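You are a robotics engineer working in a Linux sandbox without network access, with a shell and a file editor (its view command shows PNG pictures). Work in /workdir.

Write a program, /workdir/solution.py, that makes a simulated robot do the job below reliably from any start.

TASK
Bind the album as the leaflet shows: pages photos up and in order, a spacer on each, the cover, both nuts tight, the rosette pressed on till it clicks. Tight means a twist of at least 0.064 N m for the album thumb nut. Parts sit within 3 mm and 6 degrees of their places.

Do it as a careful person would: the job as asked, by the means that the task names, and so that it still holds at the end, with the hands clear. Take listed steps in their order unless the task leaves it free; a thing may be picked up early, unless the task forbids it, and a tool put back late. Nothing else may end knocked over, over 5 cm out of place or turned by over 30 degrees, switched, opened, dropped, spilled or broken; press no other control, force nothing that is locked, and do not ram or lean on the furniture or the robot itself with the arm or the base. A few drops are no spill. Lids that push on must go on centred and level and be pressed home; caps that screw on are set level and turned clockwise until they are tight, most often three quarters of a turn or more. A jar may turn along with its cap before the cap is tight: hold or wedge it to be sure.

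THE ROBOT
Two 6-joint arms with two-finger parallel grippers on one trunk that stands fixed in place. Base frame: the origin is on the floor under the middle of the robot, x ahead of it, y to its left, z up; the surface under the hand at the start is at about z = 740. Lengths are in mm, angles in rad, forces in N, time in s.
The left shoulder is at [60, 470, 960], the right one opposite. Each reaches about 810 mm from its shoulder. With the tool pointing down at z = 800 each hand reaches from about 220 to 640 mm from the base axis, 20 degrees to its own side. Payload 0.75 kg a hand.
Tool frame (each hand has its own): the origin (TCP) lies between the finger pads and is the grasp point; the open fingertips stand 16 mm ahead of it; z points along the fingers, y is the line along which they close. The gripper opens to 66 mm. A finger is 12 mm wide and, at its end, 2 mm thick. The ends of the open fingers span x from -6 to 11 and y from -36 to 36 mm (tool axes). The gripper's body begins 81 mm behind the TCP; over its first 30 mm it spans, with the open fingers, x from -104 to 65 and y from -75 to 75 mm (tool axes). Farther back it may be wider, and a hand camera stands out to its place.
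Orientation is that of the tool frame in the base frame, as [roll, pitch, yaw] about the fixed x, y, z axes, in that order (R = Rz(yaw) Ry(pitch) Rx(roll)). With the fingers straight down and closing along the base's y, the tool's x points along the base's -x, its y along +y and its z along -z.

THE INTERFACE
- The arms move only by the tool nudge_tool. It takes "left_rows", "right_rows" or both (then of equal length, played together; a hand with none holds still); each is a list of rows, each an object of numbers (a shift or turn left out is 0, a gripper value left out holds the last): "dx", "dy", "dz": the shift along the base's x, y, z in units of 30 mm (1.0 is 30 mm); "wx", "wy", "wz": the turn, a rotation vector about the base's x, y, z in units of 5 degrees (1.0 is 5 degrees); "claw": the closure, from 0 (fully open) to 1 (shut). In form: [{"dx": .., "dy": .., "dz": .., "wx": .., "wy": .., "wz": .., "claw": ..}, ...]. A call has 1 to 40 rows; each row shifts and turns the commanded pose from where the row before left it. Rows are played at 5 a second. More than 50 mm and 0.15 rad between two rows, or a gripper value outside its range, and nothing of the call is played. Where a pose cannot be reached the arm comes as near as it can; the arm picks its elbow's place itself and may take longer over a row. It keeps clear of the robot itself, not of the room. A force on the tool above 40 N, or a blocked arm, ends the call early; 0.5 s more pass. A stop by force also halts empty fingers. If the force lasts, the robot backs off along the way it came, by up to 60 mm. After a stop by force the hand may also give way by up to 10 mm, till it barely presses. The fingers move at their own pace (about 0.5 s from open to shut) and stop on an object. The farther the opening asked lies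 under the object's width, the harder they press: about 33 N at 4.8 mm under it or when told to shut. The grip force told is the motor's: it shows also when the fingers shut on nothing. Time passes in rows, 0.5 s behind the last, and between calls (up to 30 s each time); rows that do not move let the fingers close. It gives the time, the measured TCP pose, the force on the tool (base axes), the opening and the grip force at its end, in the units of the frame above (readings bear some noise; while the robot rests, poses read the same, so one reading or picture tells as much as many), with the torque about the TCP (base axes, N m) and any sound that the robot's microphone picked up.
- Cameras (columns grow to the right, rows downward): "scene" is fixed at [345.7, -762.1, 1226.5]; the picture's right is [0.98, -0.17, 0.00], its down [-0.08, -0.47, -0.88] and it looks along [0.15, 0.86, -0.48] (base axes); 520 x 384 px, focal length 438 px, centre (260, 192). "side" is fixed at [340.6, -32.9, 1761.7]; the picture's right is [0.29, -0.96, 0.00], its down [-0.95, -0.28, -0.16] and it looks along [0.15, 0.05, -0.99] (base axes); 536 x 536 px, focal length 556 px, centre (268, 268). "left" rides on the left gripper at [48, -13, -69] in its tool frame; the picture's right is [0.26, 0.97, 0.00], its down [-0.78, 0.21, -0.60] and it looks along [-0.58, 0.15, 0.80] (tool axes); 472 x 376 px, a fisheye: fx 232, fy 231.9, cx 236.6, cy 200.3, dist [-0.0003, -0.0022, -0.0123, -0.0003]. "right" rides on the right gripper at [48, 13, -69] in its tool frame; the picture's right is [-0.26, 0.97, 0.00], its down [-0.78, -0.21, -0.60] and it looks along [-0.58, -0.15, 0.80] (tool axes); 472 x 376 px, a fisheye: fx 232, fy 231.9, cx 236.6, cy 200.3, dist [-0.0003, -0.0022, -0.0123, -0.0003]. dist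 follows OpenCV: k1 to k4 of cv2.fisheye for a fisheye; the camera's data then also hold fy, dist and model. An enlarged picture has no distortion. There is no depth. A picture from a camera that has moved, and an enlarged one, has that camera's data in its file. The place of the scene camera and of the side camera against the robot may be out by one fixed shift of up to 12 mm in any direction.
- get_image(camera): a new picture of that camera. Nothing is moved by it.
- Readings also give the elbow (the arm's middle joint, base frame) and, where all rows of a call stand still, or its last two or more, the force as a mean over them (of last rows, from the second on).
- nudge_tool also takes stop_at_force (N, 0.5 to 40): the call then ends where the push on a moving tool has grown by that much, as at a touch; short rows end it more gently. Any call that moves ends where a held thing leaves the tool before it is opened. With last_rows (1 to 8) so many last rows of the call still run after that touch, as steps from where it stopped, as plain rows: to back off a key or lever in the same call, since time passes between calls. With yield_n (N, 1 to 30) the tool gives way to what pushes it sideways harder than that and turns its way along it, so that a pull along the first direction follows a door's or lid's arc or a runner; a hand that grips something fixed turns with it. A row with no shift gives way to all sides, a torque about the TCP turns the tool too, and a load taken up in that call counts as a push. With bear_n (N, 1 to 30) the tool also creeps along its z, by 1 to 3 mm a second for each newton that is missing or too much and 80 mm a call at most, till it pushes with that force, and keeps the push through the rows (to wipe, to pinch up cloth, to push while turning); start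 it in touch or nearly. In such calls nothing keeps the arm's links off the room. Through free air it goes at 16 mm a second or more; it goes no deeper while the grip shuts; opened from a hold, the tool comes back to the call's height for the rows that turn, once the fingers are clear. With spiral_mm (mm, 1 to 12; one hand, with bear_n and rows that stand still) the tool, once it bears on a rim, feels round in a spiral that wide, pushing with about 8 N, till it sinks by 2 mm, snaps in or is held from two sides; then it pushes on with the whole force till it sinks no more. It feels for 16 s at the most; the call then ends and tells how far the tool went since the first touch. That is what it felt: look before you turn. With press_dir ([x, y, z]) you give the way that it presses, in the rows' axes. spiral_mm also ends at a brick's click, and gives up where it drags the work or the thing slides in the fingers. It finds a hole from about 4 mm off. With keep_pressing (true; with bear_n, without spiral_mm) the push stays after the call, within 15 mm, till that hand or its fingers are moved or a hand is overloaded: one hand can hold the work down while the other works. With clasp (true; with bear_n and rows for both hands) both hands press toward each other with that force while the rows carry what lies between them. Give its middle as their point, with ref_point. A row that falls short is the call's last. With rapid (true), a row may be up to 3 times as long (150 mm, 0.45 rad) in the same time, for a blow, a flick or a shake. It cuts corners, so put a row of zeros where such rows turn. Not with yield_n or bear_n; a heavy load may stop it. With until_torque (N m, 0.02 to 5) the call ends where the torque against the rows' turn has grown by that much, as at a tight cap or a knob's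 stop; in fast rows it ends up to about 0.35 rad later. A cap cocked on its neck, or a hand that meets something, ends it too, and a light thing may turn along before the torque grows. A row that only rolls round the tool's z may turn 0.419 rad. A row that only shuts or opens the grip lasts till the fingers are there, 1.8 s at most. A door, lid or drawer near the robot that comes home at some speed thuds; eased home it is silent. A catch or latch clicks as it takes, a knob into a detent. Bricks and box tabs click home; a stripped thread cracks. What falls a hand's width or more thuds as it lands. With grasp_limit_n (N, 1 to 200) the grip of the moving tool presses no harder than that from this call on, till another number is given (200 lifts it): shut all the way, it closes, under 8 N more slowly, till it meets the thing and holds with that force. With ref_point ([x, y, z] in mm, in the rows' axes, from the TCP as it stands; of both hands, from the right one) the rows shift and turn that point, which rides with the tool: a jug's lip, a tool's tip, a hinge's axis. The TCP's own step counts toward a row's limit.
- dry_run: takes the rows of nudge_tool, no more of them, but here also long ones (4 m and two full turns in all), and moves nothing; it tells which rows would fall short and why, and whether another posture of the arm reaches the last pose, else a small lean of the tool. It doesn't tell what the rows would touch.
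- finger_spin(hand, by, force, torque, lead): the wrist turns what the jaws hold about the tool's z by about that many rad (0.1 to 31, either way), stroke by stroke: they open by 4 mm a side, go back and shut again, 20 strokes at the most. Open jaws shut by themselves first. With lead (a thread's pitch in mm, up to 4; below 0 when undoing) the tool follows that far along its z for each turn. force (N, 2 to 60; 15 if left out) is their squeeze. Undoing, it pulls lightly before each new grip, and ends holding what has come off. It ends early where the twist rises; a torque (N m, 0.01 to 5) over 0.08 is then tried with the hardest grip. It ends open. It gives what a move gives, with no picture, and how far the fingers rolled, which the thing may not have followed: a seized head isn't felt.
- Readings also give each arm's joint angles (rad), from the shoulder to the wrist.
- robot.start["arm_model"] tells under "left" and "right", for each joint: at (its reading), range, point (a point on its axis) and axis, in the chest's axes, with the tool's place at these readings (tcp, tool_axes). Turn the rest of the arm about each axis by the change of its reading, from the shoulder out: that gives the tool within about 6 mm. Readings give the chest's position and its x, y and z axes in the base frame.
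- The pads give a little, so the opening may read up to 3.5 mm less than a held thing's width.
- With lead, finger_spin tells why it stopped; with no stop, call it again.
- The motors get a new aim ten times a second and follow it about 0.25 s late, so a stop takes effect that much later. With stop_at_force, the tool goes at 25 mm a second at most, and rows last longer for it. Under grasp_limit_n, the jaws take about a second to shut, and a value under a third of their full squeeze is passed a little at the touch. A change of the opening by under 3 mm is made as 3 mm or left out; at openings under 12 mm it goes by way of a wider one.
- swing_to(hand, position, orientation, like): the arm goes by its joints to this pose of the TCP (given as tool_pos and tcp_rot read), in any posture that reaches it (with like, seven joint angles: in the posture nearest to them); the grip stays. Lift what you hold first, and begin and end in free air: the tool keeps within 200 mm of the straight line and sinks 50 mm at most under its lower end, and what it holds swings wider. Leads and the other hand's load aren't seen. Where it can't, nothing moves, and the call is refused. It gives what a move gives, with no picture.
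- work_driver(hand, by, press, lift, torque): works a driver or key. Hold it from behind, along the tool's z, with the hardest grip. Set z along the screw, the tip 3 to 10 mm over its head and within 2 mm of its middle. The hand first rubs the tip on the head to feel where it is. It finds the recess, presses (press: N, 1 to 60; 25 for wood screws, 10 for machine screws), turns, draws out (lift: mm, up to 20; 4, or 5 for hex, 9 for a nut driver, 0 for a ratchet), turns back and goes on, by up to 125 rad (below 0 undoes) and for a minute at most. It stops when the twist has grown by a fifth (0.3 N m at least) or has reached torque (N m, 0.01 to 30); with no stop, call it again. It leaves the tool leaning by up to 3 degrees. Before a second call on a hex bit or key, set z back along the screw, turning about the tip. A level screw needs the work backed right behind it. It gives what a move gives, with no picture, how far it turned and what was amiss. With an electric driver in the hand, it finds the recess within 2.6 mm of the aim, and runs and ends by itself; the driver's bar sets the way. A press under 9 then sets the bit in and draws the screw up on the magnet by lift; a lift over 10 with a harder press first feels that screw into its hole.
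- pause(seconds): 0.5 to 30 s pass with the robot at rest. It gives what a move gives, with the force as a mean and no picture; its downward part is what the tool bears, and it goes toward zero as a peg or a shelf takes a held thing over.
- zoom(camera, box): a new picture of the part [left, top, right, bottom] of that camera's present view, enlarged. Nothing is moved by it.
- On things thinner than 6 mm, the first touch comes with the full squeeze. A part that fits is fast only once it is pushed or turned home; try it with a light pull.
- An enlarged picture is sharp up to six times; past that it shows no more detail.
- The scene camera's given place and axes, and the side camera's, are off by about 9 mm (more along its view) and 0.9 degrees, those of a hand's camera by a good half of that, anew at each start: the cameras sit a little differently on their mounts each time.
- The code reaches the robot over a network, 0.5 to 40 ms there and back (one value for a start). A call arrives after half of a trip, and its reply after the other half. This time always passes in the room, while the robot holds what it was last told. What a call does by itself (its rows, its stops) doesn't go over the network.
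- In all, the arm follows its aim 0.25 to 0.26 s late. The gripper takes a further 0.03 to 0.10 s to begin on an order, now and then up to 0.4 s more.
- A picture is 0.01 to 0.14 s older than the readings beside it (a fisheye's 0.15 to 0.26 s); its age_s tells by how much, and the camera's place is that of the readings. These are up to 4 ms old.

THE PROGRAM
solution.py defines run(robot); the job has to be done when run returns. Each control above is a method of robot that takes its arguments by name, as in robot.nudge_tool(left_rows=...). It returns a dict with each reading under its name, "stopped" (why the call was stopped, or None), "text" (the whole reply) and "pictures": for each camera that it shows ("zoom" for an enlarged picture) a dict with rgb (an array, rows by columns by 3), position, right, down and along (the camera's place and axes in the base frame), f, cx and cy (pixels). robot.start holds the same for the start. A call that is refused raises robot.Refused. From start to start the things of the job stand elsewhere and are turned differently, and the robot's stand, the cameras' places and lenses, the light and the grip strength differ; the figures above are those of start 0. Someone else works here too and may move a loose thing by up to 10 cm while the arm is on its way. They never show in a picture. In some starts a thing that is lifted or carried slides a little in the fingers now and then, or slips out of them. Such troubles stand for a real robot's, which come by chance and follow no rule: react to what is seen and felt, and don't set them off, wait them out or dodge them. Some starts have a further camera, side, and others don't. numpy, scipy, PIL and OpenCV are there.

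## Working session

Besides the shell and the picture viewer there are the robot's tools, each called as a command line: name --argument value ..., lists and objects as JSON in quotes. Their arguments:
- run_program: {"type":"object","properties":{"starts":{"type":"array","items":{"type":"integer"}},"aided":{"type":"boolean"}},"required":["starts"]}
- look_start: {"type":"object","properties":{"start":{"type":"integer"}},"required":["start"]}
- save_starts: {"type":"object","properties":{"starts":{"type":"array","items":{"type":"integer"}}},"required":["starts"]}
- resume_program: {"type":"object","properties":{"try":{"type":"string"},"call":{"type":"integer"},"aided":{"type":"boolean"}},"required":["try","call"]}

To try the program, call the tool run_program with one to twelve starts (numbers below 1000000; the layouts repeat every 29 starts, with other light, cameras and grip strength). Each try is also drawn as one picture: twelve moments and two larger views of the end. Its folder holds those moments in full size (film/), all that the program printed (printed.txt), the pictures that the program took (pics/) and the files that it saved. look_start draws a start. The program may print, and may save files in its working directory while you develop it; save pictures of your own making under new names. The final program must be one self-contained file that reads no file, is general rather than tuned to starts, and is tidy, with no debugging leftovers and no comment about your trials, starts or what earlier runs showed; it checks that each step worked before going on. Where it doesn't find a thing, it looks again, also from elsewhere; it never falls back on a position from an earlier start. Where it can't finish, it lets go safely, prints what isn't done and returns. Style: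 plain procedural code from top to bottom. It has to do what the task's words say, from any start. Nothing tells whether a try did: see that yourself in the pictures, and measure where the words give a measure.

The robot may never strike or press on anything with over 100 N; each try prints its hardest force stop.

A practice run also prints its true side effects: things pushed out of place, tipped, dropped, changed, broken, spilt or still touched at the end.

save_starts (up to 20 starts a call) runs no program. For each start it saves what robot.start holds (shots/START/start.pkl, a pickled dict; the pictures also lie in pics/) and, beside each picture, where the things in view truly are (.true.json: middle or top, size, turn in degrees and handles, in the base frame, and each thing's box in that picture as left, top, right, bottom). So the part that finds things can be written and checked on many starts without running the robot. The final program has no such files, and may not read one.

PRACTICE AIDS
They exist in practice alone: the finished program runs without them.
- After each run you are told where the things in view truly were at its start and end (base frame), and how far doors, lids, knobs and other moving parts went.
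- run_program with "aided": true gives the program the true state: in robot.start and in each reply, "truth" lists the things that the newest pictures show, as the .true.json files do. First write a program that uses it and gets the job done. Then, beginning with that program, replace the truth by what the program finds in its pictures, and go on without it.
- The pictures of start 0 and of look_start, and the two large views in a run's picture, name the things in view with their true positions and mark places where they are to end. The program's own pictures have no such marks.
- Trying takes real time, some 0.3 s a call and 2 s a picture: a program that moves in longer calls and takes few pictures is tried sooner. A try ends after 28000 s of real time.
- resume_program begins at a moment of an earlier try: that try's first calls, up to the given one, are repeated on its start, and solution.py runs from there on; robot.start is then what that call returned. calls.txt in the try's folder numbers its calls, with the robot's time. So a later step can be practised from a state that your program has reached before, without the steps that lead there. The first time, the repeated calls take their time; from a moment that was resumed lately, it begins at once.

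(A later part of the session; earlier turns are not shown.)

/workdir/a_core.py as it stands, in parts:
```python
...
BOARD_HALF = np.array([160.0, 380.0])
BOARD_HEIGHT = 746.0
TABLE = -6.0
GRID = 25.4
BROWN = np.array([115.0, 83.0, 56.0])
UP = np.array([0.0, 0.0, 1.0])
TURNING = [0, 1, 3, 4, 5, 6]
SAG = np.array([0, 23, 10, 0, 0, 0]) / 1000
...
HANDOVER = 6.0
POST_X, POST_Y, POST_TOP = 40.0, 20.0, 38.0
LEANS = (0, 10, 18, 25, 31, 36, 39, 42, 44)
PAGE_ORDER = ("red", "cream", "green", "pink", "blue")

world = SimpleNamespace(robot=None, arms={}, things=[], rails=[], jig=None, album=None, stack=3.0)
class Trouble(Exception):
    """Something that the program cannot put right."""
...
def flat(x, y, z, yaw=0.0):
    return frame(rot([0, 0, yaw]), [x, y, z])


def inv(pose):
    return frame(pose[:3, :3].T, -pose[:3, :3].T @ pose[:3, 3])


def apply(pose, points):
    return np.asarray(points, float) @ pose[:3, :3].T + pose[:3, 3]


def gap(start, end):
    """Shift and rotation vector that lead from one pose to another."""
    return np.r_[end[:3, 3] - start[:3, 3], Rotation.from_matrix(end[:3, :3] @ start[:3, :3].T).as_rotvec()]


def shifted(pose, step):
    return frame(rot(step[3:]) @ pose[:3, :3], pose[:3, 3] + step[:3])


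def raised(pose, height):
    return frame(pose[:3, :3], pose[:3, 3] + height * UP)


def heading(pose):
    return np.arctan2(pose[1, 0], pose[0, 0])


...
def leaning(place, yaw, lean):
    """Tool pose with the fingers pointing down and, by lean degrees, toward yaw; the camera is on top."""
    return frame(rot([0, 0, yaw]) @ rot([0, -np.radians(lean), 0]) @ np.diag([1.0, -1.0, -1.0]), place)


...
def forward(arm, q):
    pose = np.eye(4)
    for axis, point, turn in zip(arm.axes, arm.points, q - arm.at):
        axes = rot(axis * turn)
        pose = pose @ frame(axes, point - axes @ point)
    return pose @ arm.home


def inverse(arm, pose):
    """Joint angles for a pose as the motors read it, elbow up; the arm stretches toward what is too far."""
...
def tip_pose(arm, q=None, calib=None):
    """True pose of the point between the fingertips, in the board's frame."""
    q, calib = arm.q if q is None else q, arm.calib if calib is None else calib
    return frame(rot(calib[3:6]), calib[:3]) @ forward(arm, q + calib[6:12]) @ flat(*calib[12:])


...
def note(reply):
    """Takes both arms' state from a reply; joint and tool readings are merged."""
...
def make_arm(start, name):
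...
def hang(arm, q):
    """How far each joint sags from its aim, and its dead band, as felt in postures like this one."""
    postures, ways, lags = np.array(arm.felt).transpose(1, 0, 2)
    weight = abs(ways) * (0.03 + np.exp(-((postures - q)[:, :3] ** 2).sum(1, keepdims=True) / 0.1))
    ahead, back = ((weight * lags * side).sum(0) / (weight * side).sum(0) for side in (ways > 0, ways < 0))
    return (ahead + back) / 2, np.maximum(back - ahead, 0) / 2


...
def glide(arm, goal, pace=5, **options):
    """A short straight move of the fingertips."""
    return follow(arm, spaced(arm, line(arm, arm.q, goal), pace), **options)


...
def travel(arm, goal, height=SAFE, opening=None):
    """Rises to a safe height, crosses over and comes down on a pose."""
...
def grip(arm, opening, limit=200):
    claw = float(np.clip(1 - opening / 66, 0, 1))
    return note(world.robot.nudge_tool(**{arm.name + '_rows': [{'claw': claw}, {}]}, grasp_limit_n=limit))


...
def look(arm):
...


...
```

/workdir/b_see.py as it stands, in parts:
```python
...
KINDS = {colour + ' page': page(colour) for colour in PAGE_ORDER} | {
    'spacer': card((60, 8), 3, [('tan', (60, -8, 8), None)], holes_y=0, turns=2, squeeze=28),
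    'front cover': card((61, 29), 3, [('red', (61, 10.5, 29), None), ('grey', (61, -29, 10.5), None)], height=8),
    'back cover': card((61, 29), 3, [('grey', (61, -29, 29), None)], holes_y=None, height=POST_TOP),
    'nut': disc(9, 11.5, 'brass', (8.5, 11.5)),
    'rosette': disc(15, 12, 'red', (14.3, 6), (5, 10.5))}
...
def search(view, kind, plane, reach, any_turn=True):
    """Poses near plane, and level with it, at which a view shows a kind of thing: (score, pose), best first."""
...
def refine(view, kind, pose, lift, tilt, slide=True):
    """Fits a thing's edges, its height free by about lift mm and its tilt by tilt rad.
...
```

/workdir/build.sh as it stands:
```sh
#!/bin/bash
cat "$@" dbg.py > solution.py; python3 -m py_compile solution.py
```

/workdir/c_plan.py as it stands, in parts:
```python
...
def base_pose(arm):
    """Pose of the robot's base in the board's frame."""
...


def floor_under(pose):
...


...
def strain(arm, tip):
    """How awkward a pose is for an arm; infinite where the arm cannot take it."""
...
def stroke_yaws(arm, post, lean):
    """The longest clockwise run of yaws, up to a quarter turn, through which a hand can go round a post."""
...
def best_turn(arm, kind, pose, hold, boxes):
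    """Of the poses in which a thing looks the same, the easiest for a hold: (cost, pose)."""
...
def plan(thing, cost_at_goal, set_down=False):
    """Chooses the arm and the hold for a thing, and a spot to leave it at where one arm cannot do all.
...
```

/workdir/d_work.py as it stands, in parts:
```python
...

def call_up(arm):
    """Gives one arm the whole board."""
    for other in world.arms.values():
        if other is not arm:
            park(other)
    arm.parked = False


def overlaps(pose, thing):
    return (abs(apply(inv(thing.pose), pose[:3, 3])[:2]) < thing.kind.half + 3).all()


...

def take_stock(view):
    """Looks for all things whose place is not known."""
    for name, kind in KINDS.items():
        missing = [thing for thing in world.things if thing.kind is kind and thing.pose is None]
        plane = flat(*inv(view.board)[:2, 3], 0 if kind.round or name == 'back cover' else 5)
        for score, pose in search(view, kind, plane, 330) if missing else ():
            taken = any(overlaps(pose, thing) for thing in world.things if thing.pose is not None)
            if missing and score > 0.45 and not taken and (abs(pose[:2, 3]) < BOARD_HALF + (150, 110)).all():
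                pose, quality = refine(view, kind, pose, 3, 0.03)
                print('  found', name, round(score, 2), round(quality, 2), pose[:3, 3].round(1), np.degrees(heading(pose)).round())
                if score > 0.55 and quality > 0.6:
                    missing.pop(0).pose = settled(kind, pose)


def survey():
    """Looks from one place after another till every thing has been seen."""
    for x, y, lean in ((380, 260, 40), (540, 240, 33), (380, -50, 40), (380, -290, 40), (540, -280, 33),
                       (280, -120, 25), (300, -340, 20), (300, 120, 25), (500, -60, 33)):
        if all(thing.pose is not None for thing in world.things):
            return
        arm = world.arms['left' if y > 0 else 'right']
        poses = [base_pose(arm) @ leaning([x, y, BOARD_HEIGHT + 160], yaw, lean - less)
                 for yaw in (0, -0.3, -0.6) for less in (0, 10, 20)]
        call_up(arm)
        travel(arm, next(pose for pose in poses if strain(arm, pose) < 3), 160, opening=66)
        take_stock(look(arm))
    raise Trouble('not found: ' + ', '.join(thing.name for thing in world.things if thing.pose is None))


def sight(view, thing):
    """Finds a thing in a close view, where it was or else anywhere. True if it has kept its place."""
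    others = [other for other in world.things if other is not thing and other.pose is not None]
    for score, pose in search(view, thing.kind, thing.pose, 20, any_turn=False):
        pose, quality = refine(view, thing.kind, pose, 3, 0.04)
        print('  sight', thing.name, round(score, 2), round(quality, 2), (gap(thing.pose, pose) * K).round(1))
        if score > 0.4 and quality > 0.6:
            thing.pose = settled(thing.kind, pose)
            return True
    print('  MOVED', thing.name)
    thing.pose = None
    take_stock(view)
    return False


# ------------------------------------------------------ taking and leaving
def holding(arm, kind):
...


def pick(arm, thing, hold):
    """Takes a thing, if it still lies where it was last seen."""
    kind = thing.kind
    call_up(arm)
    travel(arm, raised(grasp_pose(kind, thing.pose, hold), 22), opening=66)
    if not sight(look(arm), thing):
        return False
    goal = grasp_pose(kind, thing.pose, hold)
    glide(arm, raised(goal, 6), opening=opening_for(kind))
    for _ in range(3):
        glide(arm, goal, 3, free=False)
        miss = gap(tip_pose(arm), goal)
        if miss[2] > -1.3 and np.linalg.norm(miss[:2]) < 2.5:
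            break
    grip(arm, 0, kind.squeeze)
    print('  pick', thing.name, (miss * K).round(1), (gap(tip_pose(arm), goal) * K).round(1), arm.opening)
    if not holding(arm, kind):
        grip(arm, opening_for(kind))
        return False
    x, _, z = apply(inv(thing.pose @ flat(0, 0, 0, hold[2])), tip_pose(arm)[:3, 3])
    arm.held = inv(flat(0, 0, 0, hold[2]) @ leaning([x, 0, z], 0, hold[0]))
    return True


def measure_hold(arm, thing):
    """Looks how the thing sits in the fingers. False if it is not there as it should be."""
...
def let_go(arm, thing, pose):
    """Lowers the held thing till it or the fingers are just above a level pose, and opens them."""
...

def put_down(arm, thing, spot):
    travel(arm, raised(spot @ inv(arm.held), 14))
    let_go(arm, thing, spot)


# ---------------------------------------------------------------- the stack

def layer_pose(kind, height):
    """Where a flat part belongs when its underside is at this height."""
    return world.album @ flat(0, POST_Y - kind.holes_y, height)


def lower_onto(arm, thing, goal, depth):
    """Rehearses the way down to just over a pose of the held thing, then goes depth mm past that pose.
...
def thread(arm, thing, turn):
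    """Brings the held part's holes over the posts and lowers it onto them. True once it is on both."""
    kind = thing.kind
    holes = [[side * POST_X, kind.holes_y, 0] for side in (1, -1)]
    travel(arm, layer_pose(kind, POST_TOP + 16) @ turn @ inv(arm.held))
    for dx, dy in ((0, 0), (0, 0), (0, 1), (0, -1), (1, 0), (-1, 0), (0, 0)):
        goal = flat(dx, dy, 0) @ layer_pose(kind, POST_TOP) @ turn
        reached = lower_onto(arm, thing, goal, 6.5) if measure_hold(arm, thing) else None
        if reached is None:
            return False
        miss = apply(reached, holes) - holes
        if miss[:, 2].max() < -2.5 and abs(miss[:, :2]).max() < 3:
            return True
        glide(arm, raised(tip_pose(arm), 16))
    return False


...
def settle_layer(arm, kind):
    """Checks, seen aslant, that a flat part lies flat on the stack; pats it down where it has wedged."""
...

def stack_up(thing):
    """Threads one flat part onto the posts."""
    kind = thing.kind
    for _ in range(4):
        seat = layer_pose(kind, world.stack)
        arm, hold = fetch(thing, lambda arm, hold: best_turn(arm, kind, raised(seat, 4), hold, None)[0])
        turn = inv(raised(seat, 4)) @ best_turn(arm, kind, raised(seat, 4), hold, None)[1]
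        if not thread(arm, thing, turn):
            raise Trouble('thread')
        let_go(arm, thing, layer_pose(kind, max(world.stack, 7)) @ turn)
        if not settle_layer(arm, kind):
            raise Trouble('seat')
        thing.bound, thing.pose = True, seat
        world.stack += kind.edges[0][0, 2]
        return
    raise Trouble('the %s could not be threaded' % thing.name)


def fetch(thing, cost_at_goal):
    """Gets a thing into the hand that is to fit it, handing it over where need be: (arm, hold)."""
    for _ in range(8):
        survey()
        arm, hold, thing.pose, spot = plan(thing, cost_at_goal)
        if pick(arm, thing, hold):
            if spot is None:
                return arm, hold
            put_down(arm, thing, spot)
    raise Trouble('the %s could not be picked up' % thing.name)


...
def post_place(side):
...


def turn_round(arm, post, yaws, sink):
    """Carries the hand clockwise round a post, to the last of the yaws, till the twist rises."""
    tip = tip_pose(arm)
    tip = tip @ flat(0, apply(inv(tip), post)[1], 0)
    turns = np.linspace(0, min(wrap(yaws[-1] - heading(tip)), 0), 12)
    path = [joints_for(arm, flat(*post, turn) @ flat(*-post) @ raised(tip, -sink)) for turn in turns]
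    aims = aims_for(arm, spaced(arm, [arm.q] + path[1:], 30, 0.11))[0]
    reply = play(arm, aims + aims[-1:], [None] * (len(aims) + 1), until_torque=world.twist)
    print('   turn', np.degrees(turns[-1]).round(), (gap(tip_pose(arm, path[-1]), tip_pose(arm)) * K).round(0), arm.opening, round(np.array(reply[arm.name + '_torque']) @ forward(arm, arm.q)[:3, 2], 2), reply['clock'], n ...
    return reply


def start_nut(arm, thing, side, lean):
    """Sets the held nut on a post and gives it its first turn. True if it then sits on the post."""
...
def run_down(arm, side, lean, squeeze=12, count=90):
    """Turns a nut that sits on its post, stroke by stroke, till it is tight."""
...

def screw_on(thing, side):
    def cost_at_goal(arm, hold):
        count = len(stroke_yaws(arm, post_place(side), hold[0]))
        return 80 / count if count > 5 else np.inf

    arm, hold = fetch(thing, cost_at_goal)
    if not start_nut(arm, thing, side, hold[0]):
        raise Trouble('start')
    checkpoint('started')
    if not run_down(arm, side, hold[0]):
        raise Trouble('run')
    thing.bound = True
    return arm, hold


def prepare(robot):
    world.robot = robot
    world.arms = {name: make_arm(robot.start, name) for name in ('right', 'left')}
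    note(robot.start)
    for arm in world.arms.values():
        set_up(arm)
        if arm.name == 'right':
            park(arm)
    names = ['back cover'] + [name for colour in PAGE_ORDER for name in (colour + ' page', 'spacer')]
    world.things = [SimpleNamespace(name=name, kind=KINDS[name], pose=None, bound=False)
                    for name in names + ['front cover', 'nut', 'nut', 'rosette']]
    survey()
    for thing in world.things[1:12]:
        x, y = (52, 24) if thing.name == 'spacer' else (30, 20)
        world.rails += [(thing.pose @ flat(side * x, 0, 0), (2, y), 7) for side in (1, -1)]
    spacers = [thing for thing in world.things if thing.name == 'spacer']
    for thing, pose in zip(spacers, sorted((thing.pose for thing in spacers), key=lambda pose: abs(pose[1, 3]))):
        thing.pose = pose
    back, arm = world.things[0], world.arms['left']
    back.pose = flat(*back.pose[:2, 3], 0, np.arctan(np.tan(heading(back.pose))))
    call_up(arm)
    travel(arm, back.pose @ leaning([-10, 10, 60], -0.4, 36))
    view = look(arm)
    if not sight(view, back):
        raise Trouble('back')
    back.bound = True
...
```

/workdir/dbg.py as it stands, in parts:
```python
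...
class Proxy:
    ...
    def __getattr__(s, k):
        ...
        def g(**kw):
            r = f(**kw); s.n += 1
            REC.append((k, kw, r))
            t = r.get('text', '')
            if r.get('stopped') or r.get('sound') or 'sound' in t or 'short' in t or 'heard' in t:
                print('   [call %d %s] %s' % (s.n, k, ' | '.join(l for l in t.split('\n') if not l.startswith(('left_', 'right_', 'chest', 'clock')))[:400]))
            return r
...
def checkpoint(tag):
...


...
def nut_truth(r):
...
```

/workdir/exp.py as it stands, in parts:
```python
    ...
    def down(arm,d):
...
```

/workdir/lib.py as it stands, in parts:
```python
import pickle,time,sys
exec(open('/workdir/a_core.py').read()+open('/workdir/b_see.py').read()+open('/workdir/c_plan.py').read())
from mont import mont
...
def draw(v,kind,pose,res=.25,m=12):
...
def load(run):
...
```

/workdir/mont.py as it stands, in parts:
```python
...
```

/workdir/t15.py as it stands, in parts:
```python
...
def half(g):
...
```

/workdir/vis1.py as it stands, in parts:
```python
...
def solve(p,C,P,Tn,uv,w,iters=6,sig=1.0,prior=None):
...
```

```bash
cd /workdir; cat runs/024_start1/printed.txt | tail -50 | cut -c1-220
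```

```text
  plan front cover 5.6 right (39, -34, 0) 1.0 None
  sight front cover 0.89 1.0 [  0.4   1.4  -0.3  -0.    5.5 -10.3]
  pick front cover [ 1.2  1.1  2.3 -2.9  6.8 -6.1] [ 1.1  1.2  2.3 -3.1  5.6 -8. ] 57.3
  hold 0.99 [ 1.2  0.3  0.1 -5.5  6.8  4.7] 57.3
  above [[0.5, -1.1, 5.7], [0.5, -0.7, 6.1]]
  above [[-0.2, -1.9, 2.9], [-0.2, -1.7, 3.4]]
  above [[-0.5, -1.4, 1.7], [-0.5, -1.5, 2.1]]
  above [[0.2, -1.8, 2.2], [0.2, -1.6, 2.2]]
  above [[-1.1, -1.5, -0.6], [-1.1, -1.8, -0.1]]
  above [[-0.8, -1.0, 1.2], [-0.8, -1.3, 1.3]]
  hold 0.95 [ 0.   0.  -0.1 -4.5 -2.1  1.1] 57.3
  in [[-0.8, -0.7, -8.1], [-0.8, -1.2, -8.5]]
  release [ 0.3 -1.3  6.1  7.3 -1.9  3.1]
  posts 0.9 0.82 [[39.6, 19.4], [-40.0, 19.4]]
  seated 1.0 [ 0.7  0.1 -0.2 12.3 14.5  3.1]
CHECKPOINT stack_up front cover call 296
right -1 [(0, 0, []), (10, 0, []), (18, 0, []), (25, 24, [45.0]), (31, 39, [48.0]), (36, 45, [48.0]), (39, 45, [48.0]), (42, 48, [48.0]), (44, 48, [102.0])]
left -1 [(0, 135, [126.0]), (10, 135, [102.0]), (18, 111, [72.0]), (25, 102, [60.0]), (31, 96, [54.0]), (36, 96, [51.0]), (39, 93, [48.0]), (42, 87, [48.0]), (44, 90, [48.0])]
  plan nut 0.7 left (31, 0, 0) -15.0 None
  sight nut 0.93 1.0 [ 0.6 -1.  -1.9  5.8  1.9 -0. ]
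  pick nut [ 1.7 -0.7  0.9  3.7  0.4  4.1] [ 1.3 -1.4  1.1  5.4  2.   2.1] 17.6
  hold 0.75 [-0.2  0.2  0.1  0.1 -0.5  0. ] 17.2
above [-1.6  0.6  2.7 -6.4 -0.  -2. ]
above [ -1.5   0.2   3.4 -10.4  -0.8 -11.3]
above [ -1.2   0.    5.2 -18.1  -7.1 -10.4]
above [ -1.9   1.9  -0.5 -11.5  -5.  -15.5]
CHECKPOINT above call 308
in [ 0.6 -0.6  0.7 -7.9 -3.7 -1.6] [464  70 790] 36 1 | [505  50 779] -90 1 | [504  50 766] -90 1 |
turned 92.99999999999999 [464  71 789] -56 0 | [505  50 778] -90 1 | [504  51 765] -90 0 | [-0.17, -0.13, -0.08]
open [464  71 788] -56 0 | [505  50 778] -90 0 | [504  51 765] -90 0 |
CHECKPOINT placed call 311
0 [126.  -6.]
0 [-0. -0.  4. -8. -6. -6.] [ 1.  1.  4. -2. -7. -2.] 17.2 7.8 -0.05 [464  72 788] -172 1 | [505  51 779] -90 2 | [504  51 766] -90 2 | 61
CHECKPOINT stroke call 321
1 [-2. -0. -1.  1. -3. -1.] [ 1.  2.  2.  0. -3.  2.] 17.2 4.7 0.01 [459  73 792] 73 9 | [500  53 789] -90 9 | [501  52 776] -90 9 | 72
CHECKPOINT stroke call 328
2 [-2.  0. -0.  2.  1. -8.] [-0.  1.  4. -0.  2.  0.] 17.2 7.6 0.02 [459  72 793] -50 8 | [500  51 790] -90 8 | [501  51 777] -90 8 | 68
CHECKPOINT stroke call 334
3 [-3. -1. -0. -1.  2. -4.] [ 1.  2.  2.  1. -3. -1.] 17.2 4.9 -0.02 [459  72 790] -169 8 | [500  52 787] -90 8 | [502  51 774] -90 8 | 67
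CHECKPOINT stroke call 340
4 [-3. -1. -1. -2.  3. -5.] [ 0.  1.  4.  3. -1. -3.] 17.2 7.2 0.01 [460  72 792] 69 7 | [500  52 788] -90 7 | [502  51 775] -90 7 | 77
CHECKPOINT stroke call 346
5 [-3. -1. -1. -2.  5. -5.] [ 0.  1.  2.  3. -2. -2.] 17.2 7.2 0.02 [459  72 790] -52 7 | [500  52 787] -90 7 | [502  51 774] -90 7 | 85
CHECKPOINT stroke call 352
calls 352 real 626
```

```bash
cd /workdir; cp d_work.py d_work_v2.py; python3 - <<'E'
s=open('d_work.py').read()
def swap(name, new):
    global s
    a=s.index('def '+name+'('); b=s.find('\n\n\n',a)
    s=s[:a]+new.strip('\n')+(s[b:] if b>0 else '\n')

swap('overlaps','''
def covers(pose, thing, margin=3):
    return (abs(apply(inv(thing.pose), pose[:3, 3])[:2]) < thing.kind.half + margin).all()
''')
swap('settled','''
def settled(view, kind, pose):
    """A fitted pose, moved along the line of sight onto what the thing lies on, and level unless clearly not."""
    place, eye = pose[:3, 3], inv(view.board)[:3, 3]
    if not kind.round:
        if pose[2, 2] < np.cos(0.07):
            return pose
        return flat(*place[:2], place[2] if place[2] > floor_under(pose) + 2.5 else floor_under(pose), heading(pose))
    for _ in range(2):
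        beyond = (abs(place[:2]) - BOARD_HALF).max()
        floor = 0 if beyond < -1 else TABLE if beyond > kind.half[0] + 1 else ASKEW
        if world.album is not None and (abs(apply(inv(world.album), place)[:2]) < (61, 29)).all():
            floor = world.stack
        place = place + (place + kind.edges[0][0, 2] * UP - eye) * (floor - place[2]) / (place[2] + kind.edges[0][0, 2] - eye[2])
    return flat(*place[:2], floor, heading(pose))
''')
swap('take_stock','''
def take_stock(view, anywhere=False):
    """Looks for all things whose place is not known; if anywhere, also aslant and on top of others."""
    for name, kind in KINDS.items():
        for height in (5, 18, 32) if anywhere else (5 * (not kind.round and name != 'back cover'),):
            missing = [thing for thing in world.things if thing.kind is kind and thing.pose is None]
            for score, pose in search(view, kind, flat(*inv(view.board)[:2, 3], height), 330) if missing else ():
                others = [thing for thing in world.things if thing.pose is not None and covers(pose, thing)]
                if not missing or score < 0.45 - 0.1 * anywhere or (abs(pose[:2, 3]) > BOARD_HALF + (150, 110)).any():
                    continue
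                if others and not anywhere:
                    continue
                pose, quality = refine(view, kind, pose, 3 + 3 * anywhere, 0.03 + 0.1 * anywhere)
                twin = any(thing.kind is kind and np.linalg.norm(gap(thing.pose, pose)[:2]) < 9 for thing in others)
                print('  found', name, round(score, 2), round(quality, 2), pose[:3, 3].round(1), np.degrees(heading(pose)).round(), twin)
                if quality > 0.86 - 0.1 * (anywhere and not kind.round) and not twin:
                    missing.pop(0).pose = settled(view, kind, pose)
''')
swap('survey','''
def survey():
    """Looks from one place after another till every thing has been seen."""
    for anywhere in (False, True):
        for x, y, lean in ((380, 260, 40), (540, 240, 33), (380, -50, 40), (380, -290, 40), (540, -280, 33),
                           (280, -120, 25), (300, -340, 20), (300, 120, 25), (500, -60, 33)):
            if all(thing.pose is not None for thing in world.things):
                return
            arm = world.arms['left' if y > 0 else 'right']
            poses = [base_pose(arm) @ leaning([x, y, BOARD_HEIGHT + 160 - 30 * anywhere], yaw, lean - less)
                     for yaw in (0, -0.3, -0.6) for less in (0, 10, 20)]
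            call_up(arm)
            travel(arm, next(pose for pose in poses if strain(arm, pose) < 3), 160, opening=66)
            take_stock(look(arm), anywhere)
    if any(thing.pose is None for thing in world.things):
        raise Trouble('not found: ' + ', '.join(thing.name for thing in world.things if thing.pose is None))


def look_for(arm, thing):
    """Looks from above for a thing that has fallen or been moved near where the hand is."""
    arm.held = thing.pose = None
    grip(arm, 66)
    for height in (90, 140):
        if thing.pose is None:
            tip = tip_pose(arm)
            travel(arm, raised(tip, max(height - tip[2, 3], 0)), height)
            view = look(arm)
            take_stock(view)
            take_stock(view, anywhere=True)
''')
swap('sight','''
def sight(view, thing):
    """Finds a thing in a close view. False if it is no longer about where it was."""
    fits = [refine(view, thing.kind, pose, 3, 0.04) for _, pose in search(view, thing.kind, thing.pose, 20, False)[:2]]
    pose, quality = max(fits, key=lambda fit: fit[1], default=(None, 0))
    print('  sight', thing.name, round(quality, 2), (gap(thing.pose, pose) * K).round(1) if fits else '')
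    if quality > 0.7:
        thing.pose = settled(view, thing.kind, pose)
    return quality > 0.7
''')
s=s.replace('''    if not sight(look(arm), thing):
        return False
    goal =''','''    if not sight(look(arm), thing):
        look_for(arm, thing)
        return False
    goal =''')
s=s.replace('''    arm.held = inv(flat(0, 0, 0, hold[2]) @ leaning([x, 0, z], 0, hold[0]))
    return True''','''    arm.held = inv(flat(0, 0, 0, hold[2]) @ leaning([x, 0, z], 0, hold[0]))
    return True''')
swap('put_down','''
def put_down(arm, thing, spot):
    """Leaves the held thing at a spot; if it has slipped out, looks where it lies."""
    if holding(arm, thing.kind):
        travel(arm, raised(spot @ inv(arm.held), 14))
    if holding(arm, thing.kind):
        let_go(arm, thing, spot)
    else:
        look_for(arm, thing)
''')
s=s.replace('''    travel(arm, layer_pose(kind, POST_TOP + 16) @ turn @ inv(arm.held))
    for dx, dy in''','''    travel(arm, layer_pose(kind, POST_TOP + 16) @ turn @ inv(arm.held))
    for dx, dy in''')
swap('stack_up','''
def stack_up(thing):
    """Threads one flat part onto the posts."""
    kind, seat = thing.kind, layer_pose(thing.kind, world.stack + 4)
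    for _ in range(6):
        arm, hold = fetch(thing, lambda arm, hold: best_turn(arm, kind, seat, hold, None)[0])
        turn = inv(seat) @ best_turn(arm, kind, seat, hold, None)[1]
        if not thread(arm, thing, turn):
            put_down(arm, thing, thing.pose)
            continue
        let_go(arm, thing, layer_pose(kind, max(world.stack, 7)) @ turn)
        if settle_layer(arm, kind):
            thing.bound, thing.pose = True, layer_pose(kind, world.stack)
            world.stack += kind.edges[0][0, 2]
            return
        look_for(arm, thing)
    raise Trouble('the %s could not be threaded' % thing.name)
''')
s=s.replace("plan(thing, cost_at_goal)\n","plan(thing, cost_at_goal, set_down=thing.kind.round and thing.pose[2, 3] == ASKEW)\n")
swap('screw_on','''
def screw_on(thing, side):
    """Screws a nut down tight on the far or the near post."""
    def cost_at_goal(arm, hold):
        count = len(stroke_yaws(arm, post_place(side), hold[0]))
        return 80 / count if count > 5 else np.inf

    for _ in range(6):
        arm, hold = fetch(thing, cost_at_goal)
        if not start_nut(arm, thing, side, hold[0]):
            put_down(arm, thing, thing.pose)
            continue
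        checkpoint('started')
        if run_down(arm, side, hold[0]):
            thing.bound, thing.pose = True, flat(*post_place(side)[:2], world.stack)
            return arm, hold
        raise Trouble('run')
    raise Trouble('a nut could not be screwed on')


# -------------------------------------------------------------- the rosette

def press(arm, force):
    """Bears straight down. True if a click was heard."""
    reply = note(world.robot.nudge_tool(**{arm.name + '_rows': [{}] * 20}, bear_n=force, press_dir=[0, 0, -1]))
    arm.aim, arm.sure = arm.q - hang(arm, arm.q)[0], False
    print('  press', reply['clock'], reply[arm.name + '_force'], nut_truth(reply))
    return 'click' in reply['text']


def press_on(thing):
    """Sets the rosette on the cover's stud and presses it home."""
    kind, seat = thing.kind, world.album @ flat(0, STUD_Y, world.stack)
    for _ in range(6):
        arm, hold = fetch(thing, lambda arm, hold: best_turn(arm, kind, seat, hold, None)[0])
        goal = best_turn(arm, kind, seat, hold, None)[1]
        travel(arm, goal @ flat(-32, 0, 22) @ inv(arm.held))
        if not measure_hold(arm, thing):
            put_down(arm, thing, thing.pose)
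            continue
        checkpoint('near')
        glide(arm, raised(goal, 22) @ inv(arm.held), 10)
        if lower_onto(arm, thing, raised(goal, 6), 5) is None:
            put_down(arm, thing, thing.pose)
            continue
        checkpoint('on stud')
        for force in (12, 20, 28):
            clicked = press(arm, force)
            print('  at', (gap(goal, tip_pose(arm) @ arm.held) * K).round(1))
            if clicked:
                break
        grip(arm, 44)
        arm.held = None
        travel(arm, world.album @ leaning([-20, 20 + 50 * arm.side, 62], 0, 38), 50, opening=66)
        look(arm)
        return
''')
s=s.replace('''    call_up(arm)
    travel(arm, back.pose @ leaning([-10, 10, 60], -0.4, 36))
    view = look(arm)
    if not sight(view, back):
        raise Trouble('back')
''','''    call_up(arm)
    travel(arm, back.pose @ leaning([-10, 10, 60], -0.4, 36))
    view = look(arm)
    if not sight(view, back):
        raise Trouble('back')
''')
open('d_work.py','w').write(s)
s=open('a_core.py').read()
s=s.replace("TABLE = -6.0\n","TABLE = -6.0\nASKEW = -2.0\n").replace("POST_X, POST_Y, POST_TOP = 40.0, 20.0, 38.0\n","POST_X, POST_Y, POST_TOP = 40.0, 20.0, 38.0\nSTUD_Y = -8.5\n")
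open('a_core.py','w').write(s)
s=open('dbg.py').read()
a=s.index("            if r.get('stopped') or"); b=s.index("            return r\n        return g")
s=s[:a]+'''            extra = [l for l in t.split('\\n') if l and not l.startswith(('left_', 'right_', 'chest', 'clock', 'left joints', 'right joints', 'truth'))]
            if extra and k not in ('get_image', 'zoom'):
                print('   [call %d %s] %s' % (s.n, k, ' | '.join(extra)[:300]))
'''+s[b:]
open('dbg.py','w').write(s)
E
cat > e3.py <<'E'


def ros_test():
    press_on(world.things[14])


RESUME = ('021_start5', 236, 'ros_test')
E
./build.sh a_core.py b_see.py c_plan.py d_work.py e3.py; python3 - <<'E'
import pickle
X=pickle.load(open('/workdir/runs/021_start5/rec.pkl','rb'))
from collections import Counter
c=Counter()
for k,kw,r in X['rec']:
    for l in r['text'].split('\n'):
        if not l.startswith(('left_','right_','chest','clock','left joints','right joints')): c[k+': '+l[:110]]+=1
for l,n in c.most_common(20): print(n,l)
print(X['rec'][-2][2].keys())
E
```

```text
56 get_image: taken
2 zoom: 1.59 times; it has an f, cx and cy of its own
dict_keys(['stopped', 'text', 'clock', 'left_tool_pos', 'left_tcp_rot', 'left_force', 'left_torque', 'left_opening', 'left_grasp_force', 'left_joint angles', 'left_elbow', 'right_tool_pos', 'right_tcp_rot', 'right_force', 'right_torque', 'right_opening', 'right_grasp_force', 'right_joint angles', 'right_elbow', "right joints allow a turn about the tool's z of", 'chest position', 'chest axes', 'pictures'])
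```

resume_program --try "021_start5" --call 236 --aided true

```text
start 5: the program ran to its end; ended at 595 s after 23 calls; force stops 1, the hardest at 40 N; side effects: none; picture: runs/027_start5/film.png
truly, at the start (base frame, mm): red album page middle [685.0, 245.0, 755.0], turned -90.0 degrees; spacer strip middle [530.0, -150.0, 754.0], turned -90.0 degrees; cream album page middle [530.0, 155.0, 755.0], turned -90.0 degrees; spacer strip middle [530.0, -198.0, 754.0], turned -90.0 degrees; green album page middle [530.0, 335.0, 755.0], turned -90.0 degrees; spacer strip middle [530.0, -246.0, 754.0], turned -90.0 degrees; pink album page middle [685.0, 155.0, 755.0], turned -90.0 degrees; spacer strip middle [530.0, -294.0, 754.0], turned -90.0 degrees; blue album page middle [530.0, 245.0, 755.0], turned -90.0 degrees; spacer strip middle [530.0, -342.0, 754.0], turned -90.0 degrees; album front cover middle [685.0, -155.0, 757.0], turned -90.0 degrees; album thumb nut middle [499.0, -111.0, 752.0], turned -113.0 degrees; album thumb nut middle [388.0, -344.0, 746.0], turned -33.0 degrees; red rosette middle [659.0, -328.0, 752.0], turned -145.0 degrees; album back cover middle [555.0, 0.0, 765.0], turned -90.0 degrees; brown project board middle [610.0, 0.0, 746.0], turned -90.0 degrees
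truly, at the end (base frame, mm): red album page middle [557.0, 2.0, 751.0], turned -90.0 degrees; cream album page middle [558.0, 3.0, 756.0], turned -89.0 degrees; green album page middle [557.0, 2.0, 761.0], turned -90.0 degrees; pink album page middle [557.0, 2.0, 766.0], turned -90.0 degrees; blue album page middle [558.0, 2.0, 771.0], turned -90.0 degrees; album front cover middle [558.0, 3.0, 778.0], turned -90.0 degrees; album thumb nut middle [501.0, -109.0, 752.0], turned -113.0 degrees; album thumb nut middle [388.0, -344.0, 746.0], turned -33.0 degrees; red rosette middle [558.0, -6.0, 783.0], turned -106.0 degrees; album back cover middle [558.0, 3.0, 765.0], turned -90.0 degrees; brown project board middle [612.0, 2.0, 746.0], turned -90.0 degrees; photo album leaflet middle [885.0, 3.0, 873.0], turned -89.0 degrees
  plan rosette 0.1 right (31, 0, 0) 0.0 None
  locate right 291 0.91 0.1 [  2.7   1.9   6.9   0.3 -12.3   3.1]
  sight rosette 0.95 [ 0.4 -0.3  3.  18.7 10.3  0. ]
  pick rosette [-0.1  1.1  0.2  5.3 -0.4  4.1] [-0.2  1.1  0.2  5.2 -0.3  4.1] 29.2
  hold 0.62 [ 0.6  0.3  0.9  3.1 -2.8  0. ] 29.2
CHECKPOINT near call 245
  above [ 0.4 -2.6  5.3 -6.5 -0.1 -3.8]
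  hold 0.58 [ 0.2  0.1  0.8  0.5 -1.8  0. ] 28.9
  hold 0.62 [-0.3 -0.2  0.7 -1.  -0.9  0. ] 28.9
  in [-0.1  0.5 -3.   1.7  1.1 -1.2]
CHECKPOINT on stud call 250
   [call 251 nudge_tool] heard: snap
  press 580.2 [-13.7, -14.4, 14.0] [556  -8 782] -106 0 | [556   1 765] -90 0 |
  at [  4.9   2.3  -1.7  16.1 -14.9  -4.7]
  press 584.8 [-13.1, -13.5, 21.5] [558  -7 782] -106 0 | [557   2 765] -90 0 |
  at [  7.    4.3  -2.1  23.2 -26.3  -2. ]
   [call 253 nudge_tool] stops so far: 1, the hardest at 40 N | stopped in row 6 (right hand): the force on the tool passed its limit at 40 N (the readings are from after the stop); the commanded pose is now the measured one
  press 586.3 [-7.1, -7.0, 4.8] [559  -5 782] -105 0 | [558   3 765] -90 0 |
  at [  8.    5.2  -1.5  25.8 -35.1  -1.4]
   [call 254 nudge_tool] stops so far: 1, the hardest at 40 N
   [call 255 nudge_tool] stops so far: 1, the hardest at 40 N
   [call 256 swing_to] stops so far: 1, the hardest at 40 N
   [call 257 nudge_tool] stops so far: 1, the hardest at 40 N
   [call 258 swing_to] stops so far: 1, the hardest at 40 N
  locate right 539 0.91 0.13 [-1.4 -3.7  1.8 -3.3 -1.8  0. ]
CHECKPOINT press_on rosette call 259
calls 259 real 138
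```

```bash
cd /workdir; cat > t24.py <<'E'
from lib import *
for run in ('021_start5','018_start1','016_start1'):
    X=pickle.load(open(f'runs/{run}/rec.pkl','rb'))
    if 'chest axes' not in X['start']: continue
    world.arms={n:make_arm(X['start'],n) for n in ('left','right')}
    D={'left':[],'right':[]}
    for k,kw,r in X['rec']:
        if k=='swing_to':
            note(r); a=world.arms[kw['hand']]; aim=np.array(kw['like'])[TURNING]
            p=forward(a,a.q); J=np.array([gap(p,forward(a,a.q+1e-4*e))/1e-4 for e in np.eye(6)])*[1e-3,1e-3,1e-3,1,1,1]
            W=np.r_[r[a.name+'_force'],r[a.name+'_torque']]
            D[a.name].append(np.r_[aim-a.q,-J@W,a.q])
    for n,d in D.items():
        d=np.array(d); out=[]
        if len(d)<8: continue
        for j in range(6):
            A=np.c_[d[:,j],np.ones(len(d))]
            if j in(1,2): A=np.c_[A,np.sin(d[:,13]),np.cos(d[:,13]+d[:,14])]
            c=np.linalg.lstsq(A,d[:,6+j],rcond=None)[0]
            out.append('%.0f(r%.2f sd%.1f)'%(c[0],np.corrcoef(A@c,d[:,6+j])[0,1],d[:,j].std()*1e3))
        print(run,n,len(d),out)
E
python3 t24.py
```

```text
(no output)
```

View /workdir/runs/027_start5/film.png

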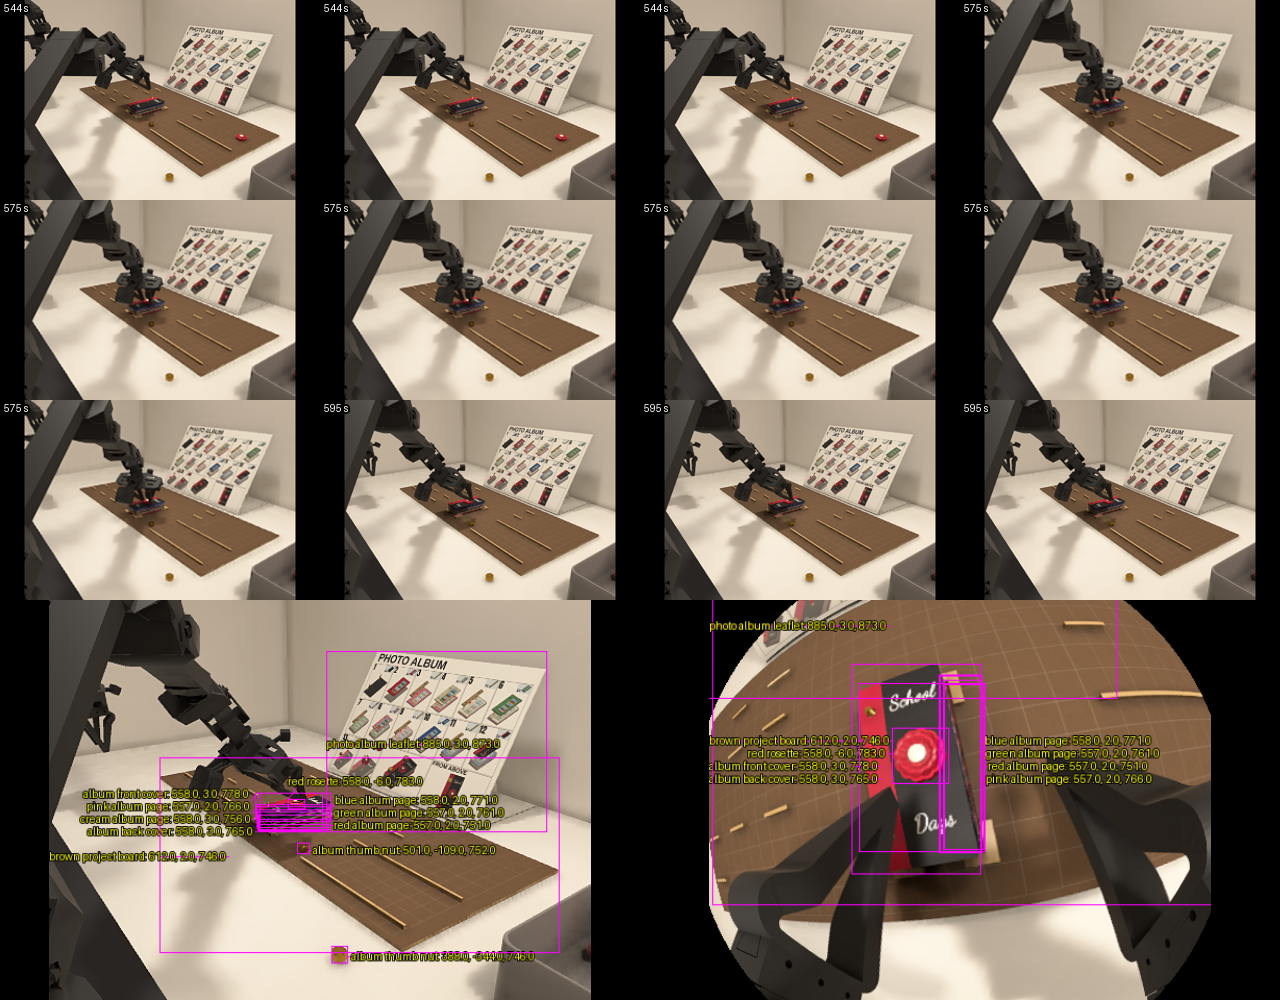

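```bash
cd /workdir; cat > t24.py <<'E'
from lib import *
for run in ('021_start5','018_start1','016_start1'):
    X=pickle.load(open(f'runs/{run}/rec.pkl','rb'))
    st=pickle.load(open('shots/%s/start.pkl'%run.split('start')[1],'rb'))
    world.arms={n:make_arm(st,n) for n in ('left','right')}
    D={'left':[],'right':[]}; cmd={}
    for k,kw,r in X['rec']:
        if k=='swing_to':
            a=world.arms[kw['hand']]; cmd[a.name]=forward(a,np.array(kw['like'])[TURNING])
        elif k=='nudge_tool':
            a=world.arms['left' if 'left_rows' in kw else 'right']
            if a.name not in cmd:
                note(r); cmd[a.name]=forward(a,a.q-SAG); continue
            for row in kw[a.name+'_rows']:
                cmd[a.name]=shifted(cmd[a.name],np.r_[[row.get(c,0)*30 for c in('dx','dy','dz')],np.radians([row.get(c,0)*5 for c in('wx','wy','wz')])])
        else: continue
        note(r); aim=inverse(a,cmd[a.name])
        p=forward(a,a.q); J=np.array([gap(p,forward(a,a.q+1e-4*e))/1e-4 for e in np.eye(6)])*[1e-3,1e-3,1e-3,1,1,1]
        W=np.r_[r[a.name+'_force'],r[a.name+'_torque']]
        D[a.name].append(np.r_[aim-a.q,-J@W,a.q])
    for n,d in D.items():
        d=np.array(d); out=[]
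        if len(d)<8: continue
        for j in range(6):
            x,y=np.diff(d[:,j]),np.diff(d[:,6+j]); ok=np.linalg.norm(np.diff(d[:,12:],axis=0),axis=1)<0.15
            x,y=x[ok],y[ok]
            out.append('%.0f/%.0f(r%.2f sd%.1f)'%(x@y/(x@x),y@y/(x@y),np.corrcoef(x,y)[0,1],x.std()*1e3))
        print(run,n,ok.sum(),out)
E
python3 t24.py
```

```text
021_start5 left 58 ['-43/-9918(r-0.07 sd1.0)', '65/716(r0.31 sd4.7)', '3/51451(r0.01 sd3.9)', '8/121(r0.25 sd6.0)', '77/817(r0.31 sd4.4)', '4/26(r0.37 sd6.2)']
021_start5 right 56 ['-90/-8557(r-0.12 sd1.1)', '109/834(r0.37 sd4.8)', '77/1826(r0.20 sd4.9)', '8/162(r0.22 sd5.9)', '109/946(r0.34 sd4.7)', '2/28(r0.25 sd6.1)']
018_start1 left 78 ['36/10121(r0.06 sd1.0)', '-8/-13311(r-0.03 sd3.0)', '68/2559(r0.16 sd4.2)', '8/343(r0.15 sd3.9)', '52/1024(r0.23 sd4.1)', '3/27(r0.35 sd5.3)']
018_start1 right 49 ['-377/-9196(r-0.21 sd0.7)', '175/559(r0.56 sd5.4)', '-115/-693(r-0.41 sd8.2)', '21/84(r0.50 sd6.6)', '251/379(r0.82 sd5.9)', '2/20(r0.30 sd7.7)']
016_start1 left 54 ['1/429866(r0.00 sd0.8)', '51/520(r0.31 sd5.1)', '-11/-6069(r-0.03 sd5.0)', '10/133(r0.26 sd4.6)', '36/878(r0.20 sd4.2)', '0/1129(r0.01 sd5.6)']
016_start1 right 15 ['46/2608(r0.13 sd1.6)', '10/1701(r0.10 sd4.7)', '20/2850(r0.14 sd4.6)', '1/330(r-0.06 sd4.9)', '8/2014(r0.03 sd4.3)', '-1/-83(r-0.02 sd4.3)']
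```

```bash
cd /workdir; cat > t25.py <<'E'
from lib import *
X=pickle.load(open('runs/027_start5/rec.pkl','rb'))
st=pickle.load(open('shots/5/start.pkl','rb'))
world.arms={n:make_arm(st,n) for n in ('left','right')}
a=world.arms['right']
for i,(k,kw,r) in enumerate(X['rec']):
    if 247<=237+i<=254 and k=='nudge_tool':
        note(r); p=forward(a,a.q); J=np.array([gap(p,forward(a,a.q+1e-4*e))/1e-4 for e in np.eye(6)])*[1e-3,1e-3,1e-3,1,1,1]
        W=np.r_[r['right_force'],r['right_torque']]
        print(237+i,(a.q*1000).round(0),p[:3,3],W,'tau',-J@W)
        if i+237==251:
            print(r['text'])
            dq=np.linalg.solve(J.T,[0,0,-1e-3,0,0,0]); print('dq per mm',dq*1e3, 'arms',J[:,2])
            for Kp in ([43,265,227,10,37,10],[25,76,106,35,8,7]):
                print(Kp,-np.linalg.solve(J,np.array(Kp)*dq))
E
python3 t25.py
```

```text
247 [  802.   983.   930.  -239.   712. -2667.] [544.39 -13.13 805.87] [-2.7  -3.7   0.1  -0.02  0.11 -0.07] tau [ 0.63 -0.72 -1.28 -0.05 -0.89 -0.08]
249 [  805.  1003.   924.  -234.   695. -2665.] [543.49 -10.22 796.52] [-7.9  -9.1   0.1   0.08 -0.16  0.05] tau [ 0.72 -1.73 -3.1   0.03 -1.91  0.05]
251 [  802.  1019.   916.  -244.   667. -2653.] [548.1   -8.53 791.8 ] [-13.7  -14.4   14.    -0.04  -0.03  -0.01] tau [ 0.72  6.05 -0.09  0.24 -2.02  0.02]
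clock: 580.2
left_tool_pos: [308.8, 271.6, 872.8]
left_tcp_rot: [3.082, -0.068, 0.04]
left_force: [-0.9, -0.6, 0.0]
left_mean force: [0.14, -0.21, -0.31]
left_torque: [0.0, 0.01, 0.02]
left_opening: 64.4
left_grasp_force: 0.0
left_joint angles: [0.672, 0.019, 0.0, 2.224, 0.0, 0.806, -2.433]
left_elbow: [110.9, 429.1, 1259.1]
right_tool_pos: [548.1, -8.5, 791.8]
right_tcp_rot: [-3.103, -0.571, 0.452]
right_force: [-13.7, -14.4, 14.0]
right_mean force: [-12.16, -12.56, 11.79]
right_torque: [-0.04, -0.03, -0.01]
right_opening: 28.5
right_grasp_force: 15.6
right_joint angles: [0.801, 1.019, 0.0, 0.916, -0.244, 0.667, -2.653]
right_elbow: [259.1, -263.9, 1066.9]
right joints allow a turn about the tool's z of: [5.585, -0.349]
chest position: [-0.5, -0.1, 959.9]
chest axes: [[1.0, 0.0, 0.0004], [0.0, 1.0, 0.0002], [-0.0004, -0.0002, 1.0]]
heard: snap
dq per mm [-0.    1.76 -0.   -0.54 -1.71  0.69] arms [ 0.   -0.67 -0.38 -0.03 -0.1  -0.  ]
[43, 265, 227, 10, 37, 10] [-1.29 -1.34  0.94  0.13 -0.08  0.06]
[25, 76, 106, 35, 8, 7] [-0.34 -0.4   0.27  0.06  0.    0.04]
252 [  802.  1024.   912.  -251.   652. -2649.] [549.97  -6.67 791.28] [-13.1  -13.5   21.5   -0.3    0.22  -0.14] tau [ 0.69 10.94  2.79  0.4  -1.4  -0.03]
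253 [  803.  1025.   913.  -260.   644. -2643.] [550.84  -5.74 791.83] [-7.1  -7.    4.8   0.18 -0.05  0.02] tau [ 0.12  1.73 -0.7  -0.08 -1.   -0.06]
254 [  803.  1024.   913.  -258.   635. -2642.] [551.64  -4.32 793.07] [ 4.6   4.5  -0.2  -0.19  0.09  0.  ] tau [-0.07  0.74  1.47  0.15  0.84  0.07]
```

```bash
cd /workdir; cat > t26.py <<'E'
from lib import *
from PIL import Image
ims=[]
X,V=load('027_start5')
for n,v in V.items():
    for f in v.fits:
        if f[0]=='rosette':
            print(n,round(f[3][1],2),f[3][0][:3,3])
            ims.append(draw(v,KINDS['rosette'],f[3][0],res=.125,m=8))
v=V[259]
ims.append(draw(v,KINDS['rosette'],flat(-55,-8.5,31),res=.125,m=8))
W=3
while len(ims)%W: ims.append(0*ims[0])
Image.fromarray(np.vstack([np.hstack(ims[i:i+W]) for i in range(0,len(ims),W)])).save('v/a.png')
E
python3 t26.py
```

```text
239 0.95 [  48.91 -327.89    2.97]
245 0.62 [-82.79 -23.51  52.83]
248 0.58 [-55.16 -10.9   43.05]
250 0.62 [-55.65  -8.29  33.96]
```

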